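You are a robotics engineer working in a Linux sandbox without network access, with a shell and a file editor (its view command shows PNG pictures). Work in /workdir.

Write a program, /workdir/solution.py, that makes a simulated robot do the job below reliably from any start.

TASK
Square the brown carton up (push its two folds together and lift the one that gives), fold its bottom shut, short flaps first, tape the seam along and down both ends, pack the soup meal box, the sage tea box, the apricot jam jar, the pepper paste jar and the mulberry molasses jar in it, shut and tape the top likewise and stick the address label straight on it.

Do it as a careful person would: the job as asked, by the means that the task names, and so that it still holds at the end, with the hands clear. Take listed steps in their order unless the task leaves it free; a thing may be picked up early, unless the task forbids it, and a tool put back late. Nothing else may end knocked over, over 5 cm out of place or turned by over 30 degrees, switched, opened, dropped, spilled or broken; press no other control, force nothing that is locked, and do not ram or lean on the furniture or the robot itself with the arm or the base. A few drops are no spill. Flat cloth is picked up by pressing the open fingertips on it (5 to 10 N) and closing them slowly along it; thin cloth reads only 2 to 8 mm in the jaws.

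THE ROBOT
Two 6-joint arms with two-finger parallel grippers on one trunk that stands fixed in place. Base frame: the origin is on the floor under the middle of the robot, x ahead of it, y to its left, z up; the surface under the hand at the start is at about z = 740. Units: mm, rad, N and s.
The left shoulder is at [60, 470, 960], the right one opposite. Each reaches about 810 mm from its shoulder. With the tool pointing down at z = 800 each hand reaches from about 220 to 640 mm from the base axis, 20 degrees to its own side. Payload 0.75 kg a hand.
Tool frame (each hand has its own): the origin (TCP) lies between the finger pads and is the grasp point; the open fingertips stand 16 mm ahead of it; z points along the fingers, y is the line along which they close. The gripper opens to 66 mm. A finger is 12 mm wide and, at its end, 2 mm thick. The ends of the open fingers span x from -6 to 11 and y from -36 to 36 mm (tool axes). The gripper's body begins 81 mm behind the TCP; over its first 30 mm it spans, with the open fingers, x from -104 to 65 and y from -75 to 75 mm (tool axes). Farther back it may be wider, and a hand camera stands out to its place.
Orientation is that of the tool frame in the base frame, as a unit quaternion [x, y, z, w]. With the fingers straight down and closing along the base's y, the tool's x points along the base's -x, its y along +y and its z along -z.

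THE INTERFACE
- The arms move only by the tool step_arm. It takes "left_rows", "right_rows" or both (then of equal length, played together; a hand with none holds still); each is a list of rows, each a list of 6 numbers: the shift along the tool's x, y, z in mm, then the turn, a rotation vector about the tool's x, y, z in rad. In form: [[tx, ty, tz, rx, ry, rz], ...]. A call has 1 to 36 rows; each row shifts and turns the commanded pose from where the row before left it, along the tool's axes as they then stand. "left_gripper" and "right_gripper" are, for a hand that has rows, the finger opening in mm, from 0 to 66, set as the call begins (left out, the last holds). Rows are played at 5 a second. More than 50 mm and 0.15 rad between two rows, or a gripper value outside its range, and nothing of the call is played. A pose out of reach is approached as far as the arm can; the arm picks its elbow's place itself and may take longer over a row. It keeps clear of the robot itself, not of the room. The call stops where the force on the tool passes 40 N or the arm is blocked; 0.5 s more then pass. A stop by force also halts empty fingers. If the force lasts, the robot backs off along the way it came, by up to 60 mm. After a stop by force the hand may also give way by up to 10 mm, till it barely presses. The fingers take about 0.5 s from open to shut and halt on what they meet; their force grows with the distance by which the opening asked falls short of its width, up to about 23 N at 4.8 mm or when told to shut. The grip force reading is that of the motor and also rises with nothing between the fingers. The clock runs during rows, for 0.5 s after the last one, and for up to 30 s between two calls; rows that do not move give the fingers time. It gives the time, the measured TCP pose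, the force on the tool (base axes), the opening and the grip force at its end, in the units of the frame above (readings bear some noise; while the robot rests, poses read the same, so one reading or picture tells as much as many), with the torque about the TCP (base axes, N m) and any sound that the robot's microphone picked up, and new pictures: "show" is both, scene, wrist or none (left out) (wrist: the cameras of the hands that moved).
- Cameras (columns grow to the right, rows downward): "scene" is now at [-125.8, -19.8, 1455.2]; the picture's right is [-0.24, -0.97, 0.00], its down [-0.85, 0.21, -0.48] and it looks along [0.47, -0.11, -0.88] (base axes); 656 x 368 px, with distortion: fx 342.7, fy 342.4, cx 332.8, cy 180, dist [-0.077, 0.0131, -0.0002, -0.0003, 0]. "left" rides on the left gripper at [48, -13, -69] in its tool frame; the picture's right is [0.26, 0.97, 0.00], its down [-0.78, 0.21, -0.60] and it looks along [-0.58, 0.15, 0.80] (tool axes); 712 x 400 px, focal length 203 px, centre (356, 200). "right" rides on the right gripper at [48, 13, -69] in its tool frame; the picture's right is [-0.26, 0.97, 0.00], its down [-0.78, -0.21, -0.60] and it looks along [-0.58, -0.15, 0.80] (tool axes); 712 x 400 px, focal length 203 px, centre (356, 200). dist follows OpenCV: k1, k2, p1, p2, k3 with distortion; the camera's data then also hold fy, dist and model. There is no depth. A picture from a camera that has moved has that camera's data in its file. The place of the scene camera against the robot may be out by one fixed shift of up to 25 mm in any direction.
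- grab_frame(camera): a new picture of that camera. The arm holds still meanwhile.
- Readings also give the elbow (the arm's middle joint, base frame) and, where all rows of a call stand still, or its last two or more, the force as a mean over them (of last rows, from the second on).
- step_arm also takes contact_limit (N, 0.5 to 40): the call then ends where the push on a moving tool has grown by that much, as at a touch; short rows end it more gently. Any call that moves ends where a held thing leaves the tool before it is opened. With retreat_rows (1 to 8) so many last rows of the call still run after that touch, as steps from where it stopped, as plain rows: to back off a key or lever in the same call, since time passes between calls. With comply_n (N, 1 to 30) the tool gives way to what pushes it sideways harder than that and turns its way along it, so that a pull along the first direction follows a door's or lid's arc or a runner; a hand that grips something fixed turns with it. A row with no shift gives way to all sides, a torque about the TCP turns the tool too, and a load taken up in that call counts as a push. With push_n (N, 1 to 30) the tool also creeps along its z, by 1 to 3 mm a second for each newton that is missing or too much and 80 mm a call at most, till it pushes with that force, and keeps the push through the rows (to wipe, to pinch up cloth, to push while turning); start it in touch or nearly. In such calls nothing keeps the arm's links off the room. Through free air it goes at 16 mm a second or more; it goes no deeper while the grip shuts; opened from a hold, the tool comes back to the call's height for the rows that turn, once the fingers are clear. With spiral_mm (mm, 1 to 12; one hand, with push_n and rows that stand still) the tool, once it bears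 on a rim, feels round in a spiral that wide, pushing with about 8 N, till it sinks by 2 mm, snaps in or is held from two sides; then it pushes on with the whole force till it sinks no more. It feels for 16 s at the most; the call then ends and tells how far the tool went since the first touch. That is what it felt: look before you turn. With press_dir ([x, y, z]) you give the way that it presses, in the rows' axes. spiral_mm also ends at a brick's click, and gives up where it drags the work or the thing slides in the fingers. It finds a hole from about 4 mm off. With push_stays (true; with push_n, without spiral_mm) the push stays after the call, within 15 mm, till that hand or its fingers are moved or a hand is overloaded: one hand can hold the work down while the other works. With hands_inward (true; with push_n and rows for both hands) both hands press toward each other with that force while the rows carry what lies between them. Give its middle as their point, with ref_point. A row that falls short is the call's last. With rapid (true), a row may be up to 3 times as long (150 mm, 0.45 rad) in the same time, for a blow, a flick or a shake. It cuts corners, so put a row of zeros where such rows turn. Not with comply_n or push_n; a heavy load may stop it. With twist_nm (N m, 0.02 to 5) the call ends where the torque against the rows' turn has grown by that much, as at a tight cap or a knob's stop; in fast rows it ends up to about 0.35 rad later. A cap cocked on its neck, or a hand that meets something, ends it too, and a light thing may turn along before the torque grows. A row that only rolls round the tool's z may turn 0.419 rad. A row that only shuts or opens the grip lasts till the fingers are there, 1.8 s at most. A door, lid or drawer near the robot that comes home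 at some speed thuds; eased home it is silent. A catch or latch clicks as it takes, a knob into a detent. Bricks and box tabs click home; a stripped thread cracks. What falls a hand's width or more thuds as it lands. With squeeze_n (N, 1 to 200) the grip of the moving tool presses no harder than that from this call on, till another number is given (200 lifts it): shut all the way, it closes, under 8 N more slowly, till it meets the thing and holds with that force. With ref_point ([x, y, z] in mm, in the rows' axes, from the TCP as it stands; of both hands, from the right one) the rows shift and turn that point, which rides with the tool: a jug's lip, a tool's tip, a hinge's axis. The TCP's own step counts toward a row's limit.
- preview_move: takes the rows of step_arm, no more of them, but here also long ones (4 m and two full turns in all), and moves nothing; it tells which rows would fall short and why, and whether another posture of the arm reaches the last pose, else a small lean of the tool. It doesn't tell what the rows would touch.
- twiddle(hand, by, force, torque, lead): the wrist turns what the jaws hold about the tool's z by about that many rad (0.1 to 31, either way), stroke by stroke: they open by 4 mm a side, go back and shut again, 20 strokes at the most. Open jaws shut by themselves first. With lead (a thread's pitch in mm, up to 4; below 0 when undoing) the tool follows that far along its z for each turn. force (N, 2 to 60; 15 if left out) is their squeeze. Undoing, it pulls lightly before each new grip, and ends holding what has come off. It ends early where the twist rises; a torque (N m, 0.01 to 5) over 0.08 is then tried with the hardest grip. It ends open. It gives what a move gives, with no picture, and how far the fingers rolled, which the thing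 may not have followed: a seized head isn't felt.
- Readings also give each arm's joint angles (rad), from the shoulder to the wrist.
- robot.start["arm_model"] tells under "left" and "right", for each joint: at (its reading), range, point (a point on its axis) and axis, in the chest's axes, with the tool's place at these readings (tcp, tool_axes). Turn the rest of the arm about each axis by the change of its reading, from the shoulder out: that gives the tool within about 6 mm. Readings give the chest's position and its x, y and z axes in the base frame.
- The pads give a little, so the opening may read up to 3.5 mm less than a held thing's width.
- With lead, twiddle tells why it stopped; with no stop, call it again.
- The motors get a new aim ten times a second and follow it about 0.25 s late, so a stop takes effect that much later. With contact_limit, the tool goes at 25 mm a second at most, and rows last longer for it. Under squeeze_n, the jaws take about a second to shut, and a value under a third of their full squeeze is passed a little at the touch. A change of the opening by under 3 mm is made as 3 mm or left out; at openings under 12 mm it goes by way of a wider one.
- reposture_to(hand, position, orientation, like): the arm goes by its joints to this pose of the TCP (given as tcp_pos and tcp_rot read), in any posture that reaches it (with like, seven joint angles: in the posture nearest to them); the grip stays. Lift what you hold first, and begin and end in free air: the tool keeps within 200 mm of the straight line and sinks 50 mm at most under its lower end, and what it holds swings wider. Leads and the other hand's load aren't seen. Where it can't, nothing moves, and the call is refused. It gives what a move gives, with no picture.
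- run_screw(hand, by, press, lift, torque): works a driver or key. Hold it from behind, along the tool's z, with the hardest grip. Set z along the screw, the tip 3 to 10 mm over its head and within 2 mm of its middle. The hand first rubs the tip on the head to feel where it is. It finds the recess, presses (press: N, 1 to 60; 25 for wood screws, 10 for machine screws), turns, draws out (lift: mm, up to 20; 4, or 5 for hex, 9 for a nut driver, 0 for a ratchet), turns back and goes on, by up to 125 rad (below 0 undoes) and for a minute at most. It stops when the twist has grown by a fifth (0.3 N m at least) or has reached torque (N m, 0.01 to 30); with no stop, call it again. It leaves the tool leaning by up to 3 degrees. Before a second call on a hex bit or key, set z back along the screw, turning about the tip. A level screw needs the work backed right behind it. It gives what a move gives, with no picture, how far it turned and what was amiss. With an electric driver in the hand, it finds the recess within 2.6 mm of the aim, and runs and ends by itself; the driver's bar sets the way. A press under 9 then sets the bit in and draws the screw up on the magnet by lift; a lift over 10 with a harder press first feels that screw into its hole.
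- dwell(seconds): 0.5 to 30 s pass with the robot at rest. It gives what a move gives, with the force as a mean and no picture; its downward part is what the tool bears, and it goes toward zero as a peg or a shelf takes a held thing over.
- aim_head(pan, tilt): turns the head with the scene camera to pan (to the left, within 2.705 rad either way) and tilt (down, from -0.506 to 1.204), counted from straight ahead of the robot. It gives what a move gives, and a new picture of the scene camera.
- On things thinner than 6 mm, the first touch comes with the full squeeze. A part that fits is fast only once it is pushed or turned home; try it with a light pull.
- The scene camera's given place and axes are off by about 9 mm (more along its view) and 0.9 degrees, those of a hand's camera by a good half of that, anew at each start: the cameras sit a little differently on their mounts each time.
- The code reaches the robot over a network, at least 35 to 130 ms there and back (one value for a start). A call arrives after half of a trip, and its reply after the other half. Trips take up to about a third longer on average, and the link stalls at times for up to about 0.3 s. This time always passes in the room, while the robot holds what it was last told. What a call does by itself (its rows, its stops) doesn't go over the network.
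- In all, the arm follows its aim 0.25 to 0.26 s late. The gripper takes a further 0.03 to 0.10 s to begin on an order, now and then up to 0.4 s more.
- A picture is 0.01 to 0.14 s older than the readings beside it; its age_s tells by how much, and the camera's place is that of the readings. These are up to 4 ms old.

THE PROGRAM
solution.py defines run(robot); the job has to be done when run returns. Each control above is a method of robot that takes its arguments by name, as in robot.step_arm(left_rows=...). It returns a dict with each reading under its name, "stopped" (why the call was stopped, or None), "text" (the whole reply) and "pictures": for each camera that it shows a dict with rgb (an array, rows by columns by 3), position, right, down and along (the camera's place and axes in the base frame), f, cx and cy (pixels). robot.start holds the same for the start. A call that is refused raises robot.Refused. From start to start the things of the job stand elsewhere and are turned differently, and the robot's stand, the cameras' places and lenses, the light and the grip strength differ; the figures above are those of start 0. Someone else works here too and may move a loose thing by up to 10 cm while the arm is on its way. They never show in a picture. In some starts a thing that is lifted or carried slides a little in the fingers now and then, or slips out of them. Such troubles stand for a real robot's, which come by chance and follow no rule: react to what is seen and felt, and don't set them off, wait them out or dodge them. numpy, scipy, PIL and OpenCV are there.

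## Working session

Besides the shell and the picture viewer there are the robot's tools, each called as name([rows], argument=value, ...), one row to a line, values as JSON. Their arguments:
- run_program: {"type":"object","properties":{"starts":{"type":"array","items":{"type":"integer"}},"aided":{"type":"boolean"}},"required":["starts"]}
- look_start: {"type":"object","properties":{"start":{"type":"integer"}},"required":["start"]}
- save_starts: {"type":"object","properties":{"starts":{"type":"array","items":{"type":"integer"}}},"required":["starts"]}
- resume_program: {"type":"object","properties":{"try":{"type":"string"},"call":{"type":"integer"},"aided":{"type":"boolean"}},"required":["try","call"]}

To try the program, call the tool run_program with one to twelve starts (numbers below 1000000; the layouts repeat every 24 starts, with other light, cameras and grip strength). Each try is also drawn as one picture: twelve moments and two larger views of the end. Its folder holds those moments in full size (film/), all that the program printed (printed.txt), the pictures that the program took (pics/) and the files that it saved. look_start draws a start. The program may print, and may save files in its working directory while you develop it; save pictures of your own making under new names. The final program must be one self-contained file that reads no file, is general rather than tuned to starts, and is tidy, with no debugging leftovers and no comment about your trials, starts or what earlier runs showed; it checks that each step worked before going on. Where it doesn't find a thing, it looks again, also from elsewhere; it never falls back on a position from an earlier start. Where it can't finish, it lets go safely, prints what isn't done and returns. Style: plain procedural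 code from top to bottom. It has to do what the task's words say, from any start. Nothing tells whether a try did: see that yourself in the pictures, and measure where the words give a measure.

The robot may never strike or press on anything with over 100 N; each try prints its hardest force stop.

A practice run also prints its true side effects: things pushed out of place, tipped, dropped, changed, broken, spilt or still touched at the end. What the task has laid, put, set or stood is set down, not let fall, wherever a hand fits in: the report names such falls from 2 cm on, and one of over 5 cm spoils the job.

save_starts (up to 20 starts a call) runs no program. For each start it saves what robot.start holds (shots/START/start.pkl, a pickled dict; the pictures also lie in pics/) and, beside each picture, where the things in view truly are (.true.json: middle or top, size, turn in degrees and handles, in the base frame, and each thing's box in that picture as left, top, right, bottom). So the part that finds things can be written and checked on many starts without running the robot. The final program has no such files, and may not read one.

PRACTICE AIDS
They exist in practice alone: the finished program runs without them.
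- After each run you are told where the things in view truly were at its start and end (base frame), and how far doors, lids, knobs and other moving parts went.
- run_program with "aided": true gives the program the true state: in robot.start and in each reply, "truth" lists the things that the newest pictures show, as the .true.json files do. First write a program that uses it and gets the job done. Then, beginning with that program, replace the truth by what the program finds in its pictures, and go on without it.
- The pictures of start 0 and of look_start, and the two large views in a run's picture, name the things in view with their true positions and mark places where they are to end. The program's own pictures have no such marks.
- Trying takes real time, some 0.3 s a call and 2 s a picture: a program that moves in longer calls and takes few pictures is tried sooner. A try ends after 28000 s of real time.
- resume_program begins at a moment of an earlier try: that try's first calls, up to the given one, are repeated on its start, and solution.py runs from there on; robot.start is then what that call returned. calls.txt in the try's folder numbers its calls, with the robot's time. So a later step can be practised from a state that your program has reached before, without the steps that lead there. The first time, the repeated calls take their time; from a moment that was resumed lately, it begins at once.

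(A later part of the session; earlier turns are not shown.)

```bash
cd /workdir; ls; wc -c src/*.py; cat src/g_gun.py
```

```text
ck
dev
lg
m
mont.py
pics
runs
shots
solution.py
src
start0
tmp
z
15735 src/a_base.py
11136 src/b_see.py
10602 src/c_survey.py
 3308 src/d_carton.py
11537 src/d_goods.py
 9145 src/e_erect.py
 5784 src/f_close.py
 9510 src/g_gun.py
 6684 src/g_tape.py
 2289 src/h_pack.py
 5712 src/i_label.py
 2867 src/z_run.py
94309 total


# ---------------------------------------------------------------- handling the tape gun

# The gun's frame lies in the middle of its handle: x points to its head, z along the roller's axle.
ROLLER = vec(232, -33.5, 0)
GUN_PARTS = ((prism(circle(55, -24), 48) + vec(126, 24.5, 0), TAPE),
             (prism(circle(36, -25)[1:9], 1) + vec(126, 24.5, 0), RED),
             (prism(oblong((-57.5, 56), (-9.6, 9.6), -14), 28), RED))
HANDLE = prism(oblong((-64, 65), (-10.5, 10.5), -14), 28)
GUN_WEIGHT = 2.9
GUN_UP = vec(380, -480, 1200), facing(0, 17)


class Dropped(Trouble):
    """The tape gun has slipped out of the fingers."""


def move_gun(ways, hand='right', **options):
    """Move while a hand holds the gun."""
    stop = opening(hand) > 12 and move(ways, **options)
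    if opening(hand) < 12:
        raise Dropped('the tape gun has slipped out of the fingers')
    if stop:
        raise Trouble('the tape gun has run into something')


def gun_arc(middle, yaw, tilt=0, pull=0, lean=(0, 0), roll=0, length=235):
    """Poses that raise the gun's handle from this tilt till the gun, turning between the fingers, hangs on its head.

    On the way the head is pulled back along the table, and the fingers' lean goes from one angle to the other.
    """
    def grip(angle):
        back = pull * min(1, (angle - tilt) / 40)
        return middle + rot_z(yaw) @ vec(243 * cos(tilt) - length * cos(angle) - back, 0, 2 + length * sin(angle) - 243 * sin(tilt))

    return [(grip(angle), facing(yaw, np.interp(angle, (tilt, 95), lean), roll)) for angle in np.linspace(tilt, 95, 20)]


def working_arc(place, slid=0):
    """The arc that leaves the gun in the hand as it is used; slid is how far it hangs lower than it should."""
    pull = max(0, np.linalg.norm(place[:2] - shoulder('right')[:2]) - 395)
    return gun_arc(vec(*place[:2], TABLE + 30), place[2], 0, pull + slid, (15, 24), 0, 235 + slid)


def raise_gun(hand, arc):
    """Take the handle lightly, lead it along an arc and grip it hard; tells if the fingers found it."""
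    go(hand, backed(arc[0], 40), step=20)
    settle(hand)
    if not go(hand, arc[0], step=8, contact_limit=20):
        go(hand, arc[0], wait=8, grip=0, squeeze_n=10)
    if not 17 < opening(hand) < 32:
        set_grip(hand, 66, squeeze_n=200)
        go(hand, backed(arc[0], 130))
        return False
    state.load[hand] = GUN_WEIGHT, (0, 0, 0)
    state.things.pop('tape gun', None)
    move_gun({hand: arc[1:]}, hand, step=15)
    set_grip(hand, 0, squeeze_n=200)
    return True


def lower_gun(hand, arc):
    """Stand the hanging gun on its head, lower its handle along an arc and let go."""
    move_gun({hand: arc[::-1]}, hand, step=12)
    state.load[hand] = NO_LOAD
    set_grip(hand, 66)
    go(hand, backed(arc[0], 120))


def take_gun():
    for _ in range(5):
        was = state.places['tape gun']
        travel('right', backed(working_arc(was)[0], 130))
        set_grip('right', 66)
        place = find_gun(look('right'))
        if place is None:
            raise Dropped('the tape gun is not where it lay')
        note_place('tape gun', place)
        if np.linalg.norm(place[:2] - was[:2]) < 20 and raise_gun('right', working_arc(place)):
            move_gun({'right': [raised(state.aim['right'], 35), GUN_UP]}, step=22, turn=0.06)
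            state.gun = vec(-3, 3, 17)
            return measure_gun()
    raise Trouble('the tape gun cannot be picked up')


def put_gun_back():
    move_gun({'right': GUN_UP}, step=25, turn=0.06)
    measure_gun()
    arc = working_arc(state.gun_home, max(0, state.gun[1] - 8))
    move_gun({'right': raised(arc[-1], 35)}, step=25, turn=0.06)
    lower_gun('right', arc)
    note_place('tape gun', state.gun_home)
    park('right')


def gun_seat(x, z, pitch, lean=0):
    """The middle of the gun's handle and the gun's axes, in the tool."""
    return vec(x, 0, z), rot_y(pitch - 90) @ rot_z(lean)


def measure_gun(carton=None):
    """Note how the gun sits between the fingers and, given the carton's faces, how far ahead the hand sees the seam."""
    def model(figures):
        middle, axes = gun_seat(*figures[:4])
        parts = [(view, position + (middle + faces @ axes.T) @ tool.T, colour) for faces, colour in GUN_PARTS]
        return parts if carton is None else parts + [(view, carton + vec(*figures[4:], 0), CARD)]

    view, (position, tool) = look('right'), pose_now('right')
    figures, share = max((fit(model, (*state.gun + vec(0, 0, more), 0, 0, 0), (2.5, 5, 4, 2, 7, 7), (14, 7, 4, 3))
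                          for more in (0, -6, 6, 18, 32)), key=lambda result: result[1])
    note('      gun', figures.round(1), '%.2f' % share)
    if opening('right') < 12:
        raise Dropped('the tape gun has slipped out of the fingers')
    if share < 0.2:
        raise Trouble('the tape gun is not in the hand as it should be')
    state.gun, state.seam_ahead = figures[:3], figures[4]
    middle, axes = gun_seat(*state.gun)
    state.load['right'] = GUN_WEIGHT, middle + axes @ vec(115, 10, 0)


def locate_fallen_gun():
    """The middle of the gun's handle, its yaw and its tilt, and whether the roll's red hub is up."""
    def seen(points, *paints):
        return np.array([np.any([shows(colours(view, project(view, points)), paint) for paint in paints], 0) for view in views])

    def posed(points, x, y, z, yaw, tilt):
        return placed(points @ rot_y(tilt).T, x, y, yaw) + vec(0, 0, z)

    def looks_like(pose, spot, *paints):
        return np.sort(seen(posed(circle(14, 0)[None] + spot, *pose), *paints).mean((1, 2)))[-3:].mean()

    views = [look()]
    for hand, stands in (('right', ((250, -330, -400), (340, -660, -480), (400, -300, -200))), ('left', ((290, 110, 0),))):
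        for x, y, target in stands:
            travel(hand, looking(hand, vec(x, y, 1140), vec(400, target, TABLE), vec(1, 0, 0)))
            views.append(look(hand))
        park(hand)
    cells = np.stack(np.mgrid[180:720:7, -800:330:7, TABLE + 5:TABLE + 290:7], -1)
    layers = cells.reshape(-1, cells.shape[2], 3)
    blobs, count = ndimage.label((seen(layers, RED).sum(0) - seen(layers, GREEN).sum(0) > 1).reshape(cells.shape[:3]))
    clouds = [cloud for cloud in (cells[blobs == k + 1] for k in range(count)) if len(cloud) > 30]
    if not clouds:
        raise Trouble('the tape gun is nowhere to be seen')
    cloud = max(clouds, key=lambda cloud: np.linalg.eigvalsh(np.cov(cloud.T))[-1])
    along = np.linalg.eigh(np.cov(cloud.T))[1][:, -1]
    pose, share = fit(lambda f: [(view, posed(HANDLE, *f), RED) for view in views],
                      (*cloud.mean(0), heading(along), -np.degrees(np.arcsin(along[2]))), (15, 15, 15, 10, 10), (9, 5, 3))
    pose = max(pose, pose * (1, 1, 1, 1, -1) + (0, 0, 0, 180, 0), key=lambda pose: looks_like(pose, (126, 0, 0), RED, TAPE) - looks_like(pose, (126, 0, 0), GREEN))
    note('      fallen', [len(cloud) for cloud in clouds], pose.round(), 'share %.2f hub %.2f' % (share, looks_like(pose, (126, 25, 25), RED)))
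    return pose[:3], pose[3], pose[4], looks_like(pose, (126, 25, 25), RED) > 0.6


def righting_way(hand, middle, yaw, tilt, face_up):
    """The arcs and the way between them by which a hand can lay the fallen gun face up in a free place; or None."""
    hanging = np.vstack([circle(80, -125), circle(45, -240)])
    spots = [((400, -520), turn) for turn in (0, -40, 40)] if hand == 'right' else [((330, 90), 90)]
    for (spot, turn), pull, roll in itertools.product(spots, range(0, 301, 60), (0, 180)):
        up = gun_arc(middle, yaw, tilt, pull, roll=roll)
        down = gun_arc(placed(vec(-100, 0, TABLE + 30), *spot, turn), turn, roll=roll + 180 * (not face_up))
        if not reachable(hand, [backed(up[0], 100)] + up) or not reachable(hand, down) or clearance(hull(up[0])) < -5:
            continue
        for height in range(40, 241, 40):
            ends = [inverse(hand, raised(arc[-1], height)) for arc in (up, down)]
            if min(map(joint_room, ends)) > 0.1:
                way = [forward(hand, joints) for joints in np.linspace(*ends, 20)]
                if reachable(hand, way) and min(clearance(pose[0] + hanging) for pose in way[2:]) > min(0, clearance(way[0][0] + hanging)) - 1:
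                    return up, way, down
    return None


def retrieve_gun(rim):
    """Pick the fallen gun up, however it lies, and lay it down where it can be taken as usual."""
    for _ in range(5):
        for hand in SIDE:
            state.load[hand] = NO_LOAD
            go(hand, backed(raised(pose_now(hand), 15), 40), step=15, squeeze_n=200) if pose_now(hand)[0][2] < 1000 else None
            set_grip(hand, 66, squeeze_n=200)
        state.things.pop('tape gun', None)
        park('left', 'right')
        locate_carton(rim, FOLDED)
        middle, yaw, tilt, face_up = lying = locate_fallen_gun()
        if face_up and abs(tilt) < 5 and abs(wrap(yaw)) < 45 and reachable('right', working_arc(vec(*middle[:2], yaw))) and middle[1] < -420:
            return note_place('tape gun', (*middle[:2], wrap(yaw)))
        hand, ways = next(((hand, ways) for hand in ('right', 'left') if (ways := righting_way(hand, *lying))), (None, None))
        if not hand:
            break
        travel(hand, backed(ways[0][0], 100))
        try:
            if raise_gun(hand, ways[0]):
                move_gun({hand: ways[1]}, hand, step=22, turn=0.06)
                lower_gun(hand, ways[2])
        except Dropped:
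            continue
    raise Trouble('the fallen tape gun cannot be picked up')
```

```bash
cd /workdir; cat solution.py; cat src/g_tape.py; cat src/z_run.py
```

```text
import sys; sys.path.insert(0,'/workdir/dev')
from harness import *
R=BOTTOM_RIM
def gs():
    t=T('red tape gun'); return 'gun truly %s yaw %d tilt %d'%(vec(*t['handles'][0]),t['yaw'],t['tilt'])
_l=m.locate_fallen_gun
def l():
    r=_l(); say('  seen',r[0].round(),round(wrap(r[1])),round(r[2]),r[3],gs()); return r
m.locate_fallen_gun=l
def drop(pose):
    take_gun(); go('right',pose(),step=22,turn=0.06); state.load['right']=NO_LOAD; set_grip('right',66); say('dropped at',D.n); checkpoint('dropped'); retrieve_gun(R); straighten_carton(R); say(state.carton)
def run(robot):
    begin(robot); state.gun_home=state.places['tape gun']; state.carton_line=345
    steps((drop,lambda:GUN_UP),(drop,lambda:gun_aim(R,170,0,50)),(drop,lambda:(vec(500,-500,1100),facing(10,22))),(drop,lambda:gun_aim(R,200,80,25)),take_gun,put_gun_back); say(*D.marks)


# ---------------------------------------------------------------- taping

def gun_aim(rim, along, height, lean, across=0, give=0, force=(0, 0)):
    """The right hand's aim that has the roller at a place by the seam, pushing to the right and up with a force.

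    along counts from the carton's middle to the right, and the handle leans that way. Under load the gun
    leans by up to 8 degrees more or less than the hand: that is give.
    """
    frame, (middle, axes) = rot_z(state.carton[2]), gun_seat(*state.gun)
    turned = rot_x(-give)
    roller = turned @ (middle + axes @ ROLLER)
    tool = frame @ rot_x(lean) @ rot_y(90) @ (turned @ axes).T
    pose = tip_at(placed(vec(state.seam_ahead + across, -along, rim + height), *state.carton), tool, roller)
    if lean < 20 and inverse('right', raised(pose, 5)) is None:
        return gun_aim(rim, along, height, lean + 1, across, give, force)
    return pressing('right', pose, frame @ vec(0, -force[0], force[1]), roller)


def hold_pose(rim, angle=90, off=6, radius=30):
    """The left hand's pose with its fingertips on the near flap."""
    left = np.clip(np.linalg.norm(state.carton[:2] - shoulder('left')[:2]) - 695, 45, 75)
    return flap_aim('left', rim, NEAR, angle, radius, facing(-38, 50), off, shift=(0, left, 0), tip=(0, 20, 16))


def hold_shut(rim, angle):
    """Press the near flap down from this angle with the left hand, which also keeps the carton in place."""
    travel('left', backed(hold_pose(rim, angle, 25), 70))
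    set_grip('left', 40)
    go('left', hold_pose(rim, angle, 25), step=15)
    hold = hold_pose(rim)
    go('left', [pressing('left', hold_pose(rim, a), vec(0, 0, -2)) for a in np.linspace(angle, 90, 5)]
       + [pressing('left', hold, vec(0, 0, -18))], step=5)
    return hold


def lift_off(hold):
    go('left', [raised(hold, 10), backed(raised(hold, 25), 70)], step=15)
    park('left')


def lead_gun(rim, hold, *stages, step=6):
    """Move the gun while the left hand, at hold, presses the carton down and bears the push on its ends."""
    pushes = [stage[5][0] if len(stage) > 5 else 0 for stage in stages]
    state.sounds = ''
    move_gun({'right': [gun_aim(rim, *stage) for stage in stages],
              'left': [pressing('left', hold, rot_z(state.carton[2]) @ vec(0, 0.7 * push, -18)) for push in pushes]},
             step=step, turn=0.04)
    return state.sounds


def line_up(rim, hold, far, *stages):
    """Take the gun through free air, and see where it then hangs by the carton, whose far flap has this angle."""
    lead_gun(rim, hold, *stages, step=12)
    measure_gun(placed(carton_faces(rim, (90, 90, far, 90), SHUT if rim == TOP_RIM else OPEN, 0), *state.carton))


def tape_seam(rim):
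    """Roll the tape up the left end, along the seam and down the right end, and cut it there."""
    _, angles = locate_carton(rim, FOLDED)
    hold = hold_shut(rim, angles[NEAR])
    locate_carton(rim, vec(90, 90, angles[FAR], 90))
    lead_gun(rim, hold, (150, 110, 30, 25), (-100, 100, 35, 25), (-150, 70, 35, 10), (-150, 0, 22), step=22)
    for across, push in ((-3, 5.5), (-9, 7), (3, 7)):
        line_up(rim, hold, angles[FAR], (-142, -42, 11))
        if 'rip' in lead_gun(rim, hold, (-138, -42, 10, across), *[(-125, -42, 8, across, 6, (push, 0))] * 4,
                             (-125, -4, 12, across, 6, (5.5, 0)), (-138, 0, 16, across, 2)):
            break
    line_up(rim, hold, angles[FAR], (-134, 35, 22, 10), (-130, 76, 26, 22))
    lead_gun(rim, hold, (-98, 76, 26, 22), *((-98, 14 + 76 * cos(a), 26, 76 - 76 * sin(a)) for a in (52, 65, 78, 90)))
    lead_gun(rim, hold, (-98, 15, 26, -2, 5, (0, -7)))
    lead_gun(rim, hold, (0, 15, 26, -4, 6, (1.5, -7)), (104, 15, 44, -7, 6, (1.5, -7)))
    middle = hold_pose(rim, radius=90, off=9)
    go('left', [raised(hold, 12), raised(middle, 12), middle], step=8)
    hold, depth = middle, -50 if rim == BOTTOM_RIM else -46
    lead_gun(rim, hold, (104, 15, 44, -7, 6, (0, -7)))
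    lead_gun(rim, hold, (108, 20, 48, -7, 2), (142, 14, 55, -7))
    for across in (-7, -13, -1):
        line_up(rim, hold, 90, (142, -13, 55))
        if 'rip' in lead_gun(rim, hold, (138, -13, 55, across), *[(125, -13, 55, across, -6, (-5.5, 0))] * 2,
                             *((125, height, 55, across, -6, (-7, 0)) for height in (-35, depth))):
            break
        lead_gun(rim, hold, (142, depth, 55))
    for lean in (47, 42, 38, 34, 30, 26):
        if lead_gun(rim, hold, (125, depth, lean, across, -6, (-6, 0))).strip().endswith('snap'):
            break
    lead_gun(rim, hold, (150, depth, lean, across, -3), (200, 80, 25), step=15)
    lift_off(hold)


def end_view(hand, rim):
    """A picture of the end wall on a hand's side."""
    s = SIDE[hand]
    target = placed(vec(0, 113 * s, rim - 30), *state.carton)
    poses = [looking(hand, target + vec(x, y * s, z), target, vec(0, -s, 1))
             for z in (110, 150, 200) for y in (150, 120) for x in (-30, -70)]
    travel(hand, next((pose for pose in poses if reachable(hand, [pose]) and clearance(hull(pose)) > 15), poses[-1]))
    set_grip(hand, 66)
    view = look(hand)
    park(hand)
    return view


def is_taped(rim):
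    """Whether the cameras see tape all along the seam and down both ends."""
    def covers(view, start, end):
        line = np.linspace(start, end, int(np.linalg.norm(vec(*start) - end) / 5) + 1)
        spots = placed(np.array([line + vec(x, 0, 0) for x in (-10, 0, 10)]), *state.carton)
        taped = shows(colours(view, project(view, spots)), TAPE).any(0)
        note('      taped', ''.join('.#'[int(t)] for t in taped))
        return np.convolve(taped, np.ones(3), 'valid').all()

    locate_carton(rim, SHUT)
    return covers(look(), (0, -110, rim + 4), (0, 110, rim + 4)) and all(
        covers(end_view(hand, rim), (0, 114 * s, rim - 3), (0, 114 * s, rim - 58)) for hand, s in SIDE.items())


def straighten_carton(rim):
    """Bring the folded carton back to its place if it has been knocked."""
    locate_carton(rim, FOLDED)
    for _ in range(2):
        if (np.abs(state.carton - (state.carton_line, -188, 0)) > (22, 30, 7)).any():
            slide_carton(SIDE, rim, -188, FOLDED)


def tape(rim):
    """Tape the carton's upper end and lay the gun back."""
    taped = False
    for _ in range(6):
        try:
            straighten_carton(rim)
            take_gun()
            if not taped:
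                tape_seam(rim)
            put_gun_back()
            if is_taped(rim):
                return straighten_carton(rim)
            taped = False
        except Dropped:
            retrieve_gun(rim)
            taped = is_taped(rim)
    raise Trouble('the tape does not stick')


# ---------------------------------------------------------------- the job

def start_up(robot):
    state.robot, state.reply, state.places, state.gains = robot, robot.start, {}, {}
    state.sounds = ''
    state.things = {'unknown': block((450, 0), 0, (250, 900), TABLE + 80), 'stand': block((100, 0), 0, (100, 700), 835)}
    state.errors = {'scene': np.zeros(7), 'left': np.zeros(12), 'right': np.zeros(12)}
    state.aim, state.order, state.senses, state.trim, state.load = {}, {}, {}, {}, {}
    for hand in SIDE:
        state.aim[hand], state.order[hand], state.load[hand] = pose_now(hand), pose_reading(hand), NO_LOAD
        state.senses[hand], state.trim[hand] = np.zeros(6), np.zeros(6)


def get_ready():
    park('left', 'right')
    call('aim_head', pan=-0.25, tilt=0.93)


def stand_bottom_up():
    stand_up(BOTTOM_RIM, max(345, state.table_front + 92), -198)


def stand_top_up():
    stand_up(TOP_RIM, np.clip(state.table_front + 90, 348, 366), -26)


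def let_go():
    """Put down what the hands hold and take them clear."""
    for hand in SIDE:
        try:
            if hand == 'right' and 'tape gun' in state.places and 'tape gun' not in state.things:
                go(hand, raised(pose_now(hand), 120), step=15)
                put_gun_back()
            elif state.load[hand][0]:
                go(hand, raised(pose_now(hand), TABLE + 20 - pose_now(hand)[0][2]), step=5, contact_limit=8)
        except (Trouble, state.robot.Refused) as trouble:
            print(f'The {hand} hand could not put down what it holds: {trouble}.')
        state.load[hand] = NO_LOAD
        call('step_arm', **{hand + '_rows': [[0] * 6] * 3 + [[0, 0, -20, 0, 0, 0]] * 4, hand + '_gripper': 66})


# What a step is there for, the step, and its arguments.
JOB = [
    ('find the things', get_ready), ('find the things', calibrate), ('find the things', survey),
    ('make room for the carton', clear_goods),
    ('square the carton up', square_up), ('square the carton up', stand_bottom_up),
    ('fold the bottom shut', fold_shut, BOTTOM_RIM), ('tape the bottom', tape, BOTTOM_RIM),
    ('turn the carton over', turn_over), ('turn the carton over', stand_top_up), ('spread the top flaps', spread_flaps),
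    *((f'pack the {name}', pack, name) for name in GOODS),
    ('shut the top', slide_carton, ['left'], TOP_RIM, -180, SPREAD), ('shut the top', fold_shut, TOP_RIM),
    ('tape the top', tape, TOP_RIM), ('stick the label on', stick_label)]


def run(robot):
    start_up(robot)
    for done, (_, step, *arguments) in enumerate(JOB):
        try:
            step(*arguments)
        except (Trouble, robot.Refused) as trouble:
            let_go()
            print(f'Stopped: {trouble}. Not done:', ', '.join(dict.fromkeys(aim for aim, *_ in JOB[done:])) + '.')
            return
    print('The carton is taped at both ends, packed and labelled.')
```

```bash
cd /workdir; cat src/a_base.py; ls runs | tail -5; ls runs/155*; cat runs/155*/log.txt | tail -30
```

```text
"""Square up a flat carton, tape its bottom, pack it, tape its top and label it.

Units are mm and N; angles are in degrees, except for joints and rows. A pose is a pair of
position and rotation matrix in the base frame. The joint readings are calibrated against the
cameras first, and all poses in this file are true poses.
"""
import itertools
import re
from types import SimpleNamespace

import cv2
import numpy as np
from scipy import ndimage
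from scipy.spatial.transform import Rotation

SIDE = {'left': 1, 'right': -1}
TABLE = 740

UPPER_ARM, FOREARM, HAND, CRANK = 305.9, 300.0, 199.7, 0.1974
JOINT_RANGE = np.array([[-3.054, 3.054], [-1.815, 1.222], [0.035, 3.106],
                        [-3.054, 3.054], [-1.832, 2.199], [-3.054, 3.054]])
STIFFNESS = np.array([85, 230, 190, 45, 120, 20.0])  # N m per rad
# How far the joints sag for each metre of the wrist's and the tool's lever, and how far they trail unloaded (rad).
WRIST_SAG = np.array([0, 0.0354, 0.0246, 0, 0, 0])
TOOL_SAG = np.array([0, 0.0106, 0.0026, 0.044, 0.033, 0])
PLAY = np.array([0.005, 0.0032, 0.0055, 0.0031, 0.0021, 0.0069])
TIP = 0, 0, 16
NO_LOAD = 0, (0, 0, 0)  # a weight, and where it hangs in the tool

state = SimpleNamespace()


class Trouble(Exception):
    """A step did not work."""


# ---------------------------------------------------------------- geometry

def vec(*values):
    return np.array(values, float)


def unit(v):
    return v / np.linalg.norm(v, axis=-1, keepdims=True)


def sin(angle):
    return np.sin(np.radians(angle))


def cos(angle):
    return np.cos(np.radians(angle))


def heading(v):
    return np.degrees(np.arctan2(v[1], v[0]))


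def wrap(angle, period=360):
    return (angle + period / 2) % period - period / 2


def rot_x(angle):
    c, s = cos(angle), sin(angle)
    return np.array([[1, 0, 0], [0, c, -s], [0, s, c]])


def rot_y(angle):
    c, s = cos(angle), sin(angle)
    return np.array([[c, 0, s], [0, 1, 0], [-s, 0, c]])


def rot_z(angle):
    c, s = cos(angle), sin(angle)
    return np.array([[c, -s, 0], [s, c, 0], [0, 0, 1]])


def turn_of(matrix):
    return Rotation.from_matrix(matrix).as_rotvec()


def matrix_of(turn):
    return Rotation.from_rotvec(turn).as_matrix()


def facing(yaw, pitch=0, roll=0):
    """Tool axes whose fingers lean from straight down toward yaw; unrolled, the camera is below."""
    return rot_z(yaw) @ rot_y(180 - pitch) @ rot_z(roll)


def tip_at(point, axes, tip=TIP):
    """The pose that has the fingertips, or another place of the tool, at a point."""
    return point - axes @ tip, axes


def shifted(pose, by):
    return pose[0] + by, pose[1]


def raised(pose, height):
    return shifted(pose, vec(0, 0, height))


def backed(pose, by):
    return shifted(pose, -by * pose[1][:, 2])


def between(a, b, part):
    return a[0] + part * (b[0] - a[0]), a[1] @ matrix_of(part * turn_of(a[1].T @ b[1]))


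# ---------------------------------------------------------------- the arms

def shoulder(hand):
    return vec(60, 470 * SIDE[hand], 960)


def forward(hand, joints):
    """The tool's pose at these joint angles."""
    q = np.degrees(joints + vec(0, CRANK, -CRANK, 0, 0, 0))
    mirror = -SIDE[hand]
    upper = rot_z(mirror * q[0]) @ rot_y(q[1])
    fore = upper @ rot_y(q[2])
    axes = fore @ rot_z(mirror * q[3]) @ rot_y(q[4]) @ rot_z(mirror * q[5])
    return shoulder(hand) + UPPER_ARM * upper[:, 2] + FOREARM * fore[:, 2] + HAND * axes[:, 2], axes


def inverse(hand, pose, near=None):
    """Joint angles for a pose, with the wrist's posture nearest to near; None if out of reach."""
    wrist = pose[0] - HAND * pose[1][:, 2] - shoulder(hand)
    reach = np.linalg.norm(wrist)
    if not 60 < reach < UPPER_ARM + FOREARM - 1:
        return None
    pan = np.arctan2(wrist[1], wrist[0])
    tilt = np.arccos(wrist[2] / reach)
    tilt -= np.arccos((UPPER_ARM ** 2 + reach ** 2 - FOREARM ** 2) / (2 * UPPER_ARM * reach))
    bend = np.arccos((reach ** 2 - UPPER_ARM ** 2 - FOREARM ** 2) / (2 * UPPER_ARM * FOREARM))
    m = (rot_z(np.degrees(pan)) @ rot_y(np.degrees(tilt + bend))).T @ pose[1]
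    a, b, c = np.arctan2(m[1, 2], m[0, 2]), np.arccos(np.clip(m[2, 2], -1, 1)), np.arctan2(m[2, 1], -m[2, 0])
    mirror = vec(-1, 1, 1, -1, 1, -1) if hand == 'left' else 1
    plain = vec(pan, tilt - CRANK, bend + CRANK, a, b, c) * mirror
    flipped = wrap(vec(pan, tilt - CRANK, bend + CRANK, a + np.pi, -b, c + np.pi), 2 * np.pi) * mirror
    if near is None or np.abs(plain - near).sum() < np.abs(flipped - near).sum():
        return plain
    return flipped


def joint_room(joints):
    """How far the nearest joint is from its stop."""
    if joints is None:
        return -1
    return min((joints - JOINT_RANGE[:, 0]).min(), (JOINT_RANGE[:, 1] - joints).min())


def reachable(hand, poses, near=None, room=0.1):
    """Whether the arm can follow these poses without a jump and with something to spare."""
    for k, pose in enumerate(poses):
        joints = inverse(hand, pose, near)
        if joints is None or joint_room(joints - state.errors[hand][:6]) < room or joints[2] < 0.35 + room:
            return False
        if k and np.abs(joints - near).max() > 1:
            return False
        near = joints
    return True


def joint_readings(hand):
    return np.delete(state.reply[hand + '_joint angles'], 2)


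def joints_now(hand):
    return joint_readings(hand) + state.errors[hand][:6]


def pose_now(hand):
    return forward(hand, joints_now(hand))


def pose_reading(hand):
    return vec(*state.reply[hand + '_tcp_pos']), Rotation.from_quat(state.reply[hand + '_tcp_rot']).as_matrix()


def opening(hand):
    return state.reply[hand + '_gripper_width']


def levers(hand, joints, *points):
    """How points that ride with the tool move with each joint, in m per rad."""
    def places(trial):
        position, axes = forward(hand, trial)
        return position + np.array(points) @ axes.T

    return (np.array([places(joints + 1e-5 * axis) for axis in np.eye(6)]) - places(joints)).swapaxes(0, 1) / 1e-2


def pressing(hand, pose, force, point=TIP):
    """The aim under which the soft arm, standing at pose, exerts a force at a point of the tool."""
    joints = inverse(hand, pose, joints_now(hand))
    if joints is None:
        raise Trouble(f'a place is out of the {hand} arm\'s reach')
    return forward(hand, joints + levers(hand, joints, point)[0] @ force / STIFFNESS)


def order_for(hand, joints, senses):
    """The joint readings to ask for so that the joints, turning in these senses, get to these true angles."""
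    tool, wrist, load = levers(hand, joints, (0, 0, 0), (0, 0, -HAND), state.load[hand][1])[..., 2]
    sag = -(TOOL_SAG * tool + WRIST_SAG * wrist + state.load[hand][0] * load / STIFFNESS)
    return joints - state.errors[hand][:6] + state.trim[hand] - sag + senses * (PLAY + 0.45 * np.abs(sag))


# ---------------------------------------------------------------- keeping clear

def hull(pose, width=66):
    """Points on the outside of a hand."""
    half = width / 2
    points = [(x * (6 + 24 * t), y * (half + 3 + 29 * t), 16 - 82 * t)
              for t in np.linspace(0, 1, 5) for x in (-1, 0, 1) for y in (-1, 1)]
    points += itertools.product((-22, 22), range(-75, 76, 25), (-81, -110))
    points += [(x, y, z) for x, z in ((45, -66), (68, -78), (72, -105)) for y in (-35, 0, 35)]
    points += itertools.product((-60, -104), (-15, 15), (-86, -125))
    points += itertools.product((-40, 40), (-40, 40), (-150, -200, -240))
    return pose[0] + np.array(points) @ pose[1].T


def block(middle, yaw, half, top):
    """An upright block on the table."""
    return SimpleNamespace(middle=vec(*middle[:2], 0), yaw=yaw, half=vec(*half), top=top)


def beside(points, thing):
    """How far points lie from a block, seen from above."""
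    return (np.abs((points - thing.middle) @ rot_z(thing.yaw))[..., :2] - thing.half).max(-1)


def gap(points, thing):
    return np.maximum(beside(points, thing), points[:, 2] - thing.top).min()


def clearance(points, but=()):
    """The least distance of these points from the known things."""
    return min(gap(points, thing) for name, thing in state.things.items() if name not in but)


# ---------------------------------------------------------------- moving

def call(control, **arguments):
    reply = getattr(state.robot, control)(**arguments)
    if 'time_s' in reply:
        state.reply = reply
        state.sounds += ' '.join(re.findall(r'heard: (.*)', reply['text'])) + ' '
    return reply


def lay_out(ways, step, turn):
    """Cut the ways of both hands into poses that lie one row apart."""
    paths = {hand: [state.aim[hand]] for hand in ways}
    for ends in zip(*ways.values()):
        legs = [(paths[hand][-1], end) for hand, end in zip(ways, ends)]
        rows = max(max(np.linalg.norm(b[0] - a[0]) / step, np.linalg.norm(turn_of(a[1].T @ b[1])) / turn)
                   for a, b in legs)
        for hand, (a, b) in zip(ways, legs):
            paths[hand] += [between(a, b, part) for part in np.linspace(0, 1, int(rows) + 2)[1:]]
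    return paths


def orders_for(hand, path):
    """For each pose of a path: the pose to ask for, and the senses in which the joints turn there."""
    joints, orders = inverse(hand, path[0], joints_now(hand)), [(state.order[hand], state.senses[hand])]
    for pose in path[1:]:
        before, joints = joints, inverse(hand, pose, joints)
        if joints is None or joint_room(joints - state.errors[hand][:6]) < 0.02:
            raise Trouble(f'a place is out of the {hand} arm\'s reach')
        senses = np.clip(orders[-1][1] + (joints - (joints if before is None else before)) / 0.002, -1, 1)
        orders.append((forward(hand, order_for(hand, joints, senses)), senses))
    return orders


def move(ways, step=30, turn=0.09, wait=0, grip=None, **options):
    """Move hands through poses ({hand: pose or list of poses}); tells why it stopped, if it did."""
    ways = {hand: [way] if isinstance(way, tuple) else list(way) for hand, way in ways.items()}
    paths = {hand: path + path[-1:] * wait for hand, path in lay_out(ways, step, turn).items()}
    orders = {hand: orders_for(hand, path) for hand, path in paths.items()}
    rows = {hand: np.array([np.r_[a[1].T @ (b[0] - a[0]), turn_of(a[1].T @ b[1])]
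                            for (a, _), (b, _) in itertools.pairwise(orders[hand])]) for hand in ways}
    if (np.linalg.norm(np.vstack(list(rows.values())).reshape(-1, 2, 3), axis=2) > (49, 0.148)).any():
        if step < 2:
            raise Trouble('a way leads through a kink of the arm')
        return move(ways, step / 2, turn / 2, wait, grip, **options)
    for hand in ways if grip is not None else ():
        options[hand + '_gripper'] = grip
    count = len(next(iter(paths.values()))) - 1
    for first in range(0, count, 36):
        last = min(first + 36, count)
        options.update({hand + '_rows': rows[hand][first:last].tolist() for hand in ways})
        leads = {hand: state.order[hand][0] - pose_reading(hand)[0] for hand in ways}
        reply = call('step_arm', **options)
        for hand in ways:
            state.aim[hand], (state.order[hand], state.senses[hand]) = paths[hand][last], orders[hand][last]
            if reply['stopped']:
                note_stop(hand, orders[hand][first:last + 1], leads[hand], reply)
        if reply['stopped']:
            if 'left the tool' not in reply['stopped'] or any(state.load[hand][0] for hand in ways):
                return reply['stopped']
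            # A flap has slipped from between empty fingers: go on with the rest of the way.
            done = min(count, first + int(re.search(r'in row (\d+)', reply['text']).group(1)) + 1)
            return move({hand: path[done:] for hand, path in paths.items()}, step * 1.01, turn * 1.01)
    return None


def note_stop(hand, orders, lead, reply):
    """Work out where the robot's command, which began a call with this lead on the tool, lies after a stop."""
    state.aim[hand], state.order[hand] = pose_now(hand), forward(hand, order_for(hand, joints_now(hand), 0))
    row = re.search(r'in row (\d+)', reply['text'])
    if row:
        k = min(int(row.group(1)), len(orders) - 1)
        (a, _), (b, state.senses[hand]) = orders[k - 1], orders[k]
        if 'on the row\'s line' in reply['text']:
            along = b[0] - a[0]
            state.order[hand] = between(a, b, (pose_reading(hand)[0] + lead - a[0]) @ along / max(along @ along, 1e-6))


def go(hand, way, **options):
    return move({hand: way}, **options)


def nudge(hand, by, **options):
    return go(hand, shifted(state.aim[hand], vec(*by)), **options)


def set_grip(hand, width, **options):
    return go(hand, state.aim[hand], grip=width, wait=3, **options)


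def touch_down(hand, pose, force=6):
    """Lower a hand onto what lies under it at about this pose; tells how much higher that was."""
    go(hand, raised(pose, 22), step=15)
    settle(hand)
    go(hand, raised(pose, 12), step=4)
    if not go(hand, raised(pose, -25), step=3, contact_limit=force):
        raise Trouble(f'the {hand} hand found nothing to bear on')
    return pose_now(hand)[0][2] - pose[0][2]


def settle(hand, within=2):
    """In free air, work off what the arm still lags behind its aim."""
    for _ in range(3):
        if np.abs(state.aim[hand][0] - pose_now(hand)[0]).max() < within:
            break
        short = inverse(hand, state.aim[hand], joints_now(hand)) - joints_now(hand)
        state.trim[hand] = state.trim[hand] + np.clip(short, -0.02, 0.02) * (short * state.senses[hand] > 0)
        state.senses[hand] = np.where(np.abs(short) > 0.002, np.sign(short), state.senses[hand])
        go(hand, state.aim[hand], wait=1)


def swing(hand, joints, halvings=3):
    """Go to these joint angles, all joints together."""
    state.trim[hand] = np.zeros(6)
    senses = np.sign(joints - joints_now(hand))
    order = np.clip(order_for(hand, joints, senses), *JOINT_RANGE.T)
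    position, axes = forward(hand, order)
    try:
        call('reposture_to', hand=hand, position=position.tolist(), like=np.insert(order, 2, 0).tolist(),
             orientation=Rotation.from_matrix(axes).as_quat().tolist())
        state.aim[hand], state.order[hand], state.senses[hand] = forward(hand, joints), (position, axes), senses
    except state.robot.Refused:
        if halvings:
            swing(hand, (joints_now(hand) + joints) / 2, halvings - 1)
            swing(hand, joints, halvings - 1)
        elif go(hand, forward(hand, joints), step=10):
            raise Trouble(f'the {hand} arm finds no way') from None


def travel(hand, pose, near=None):
    """Take an empty hand to a pose, over whatever stands in between."""
    start, end = joints_now(hand), inverse(hand, pose, near)
    if end is None or joint_room(end - state.errors[hand][:6]) < 0.01:
        raise Trouble(f'a place is out of the {hand} arm\'s reach')
    wanted = min(30, *(clearance(hull(forward(hand, joints))) - 5 for joints in (start, end)))
    routes = [[start, end]]
    for lift in (0.15, 0.3, 0.5, 0.7):
        up = vec(0, -lift, 0, 0, 0, 0)
        routes += [[start, (start + end) / 2 + up, end], [start, start + up, end + up, end]]

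    def room(route):
        return min(clearance(hull(forward(hand, a + part * (b - a))))
                   for a, b in itertools.pairwise(route) for part in np.linspace(0, 1, 16))

    route = next((route for route in routes if room(route) >= wanted), None) or max(routes, key=room)
    for joints in route[1:]:
        swing(hand, joints)


def park(*hands):
    """Take hands out of the scene camera's view of the table."""
    for hand in hands:
        travel(hand, (vec(230, 540 * SIDE[hand], 1080), facing(20 * SIDE[hand], 15)))
153_start51
153_start52
153_start53
154_start49
155_start49
calls.txt
film
film.png
im
log.txt
pics
printed.txt
solution.py
st
#237 locate_fallen_gun.look C[252, -160, 866] y-86 t90 bB51 bW90 fB51 lB87 lW89 rB87 rW89
#238 travel.swing r[ 230 -540 1081] F[ 3 -1  4] w66
#239 travel.swing l[ 327   89 1067] F[-6  6 -4] w66
#240 locate_fallen_gun.look
#241 locate_fallen_gun.look C[252, -160, 866] y-86 t90 bB51 bW90 fB51 lB87 lW89 rB87 rW89
#242 travel.swing l[ 229  540 1081] F[ 2 -1  3] w66
      fallen [164, 308] [ 587. -366.  764. -147.   -5.] share 0.61 hub 0.00
  seen [ 587. -366.  764.] -147 -5 False gun truly [ 596. -364.  761.] yaw -147 tilt 176
#243 travel.swing r[ 580 -370  866] F[-10  -3   0] w66
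#244 retrieve_gun.raise_gun r[ 580 -370  807] F[1 1 2] w66
      lag [-1  1  0]
#245 retrieve_gun.raise_gun r[ 579 -370  766] F[ 1 -1  2] w66
      lag [-1  1 -1]
#246 retrieve_gun.raise_gun r[ 577 -370  763] F[-6  0  2] w23
      lag [-3  0 -3]
#247 raise_gun.move_gun r[ 386 -499 1021] F[ 7  1 -2] w22
#248 raise_gun.move_gun r[ 367 -510 1019] F[ 7  0 -2] w22
      lag [ 0 -1 -1]
#249 raise_gun.set_grip r[ 367 -511 1019] F[ 6 -2 -3] w22
      lag [ 0 -2 -1]
#250 retrieve_gun.move_gun r[ 433 -545 1069] F[-6  2 -8] w22
#251 retrieve_gun.move_gun r[ 492 -592 1060] F[-9  2 -8] w22
#252 retrieve_gun.move_gun r[ 526 -625 1045] F[-8  4 -7] w22
      lag [ 0  0 -1]
#253 lower_gun.move_gun r[ 405 -516  982] F[-5  2 -5] w23 STOP stopped in row 25 (right hand): the force on the tool passed its limit
      lag [0 0 0]
FAILED drop Trouble('the tape gun has run into something') [('drop', 11), ('retrieve_gun', 192), ('lower_gun', 65), ('move_gun', 25)]
== failed: call 253
#254 look C[252, -160, 866] y-86 t90 bB51 bW90 fB51 rB87 rW89
dropped 222 failed 253
```

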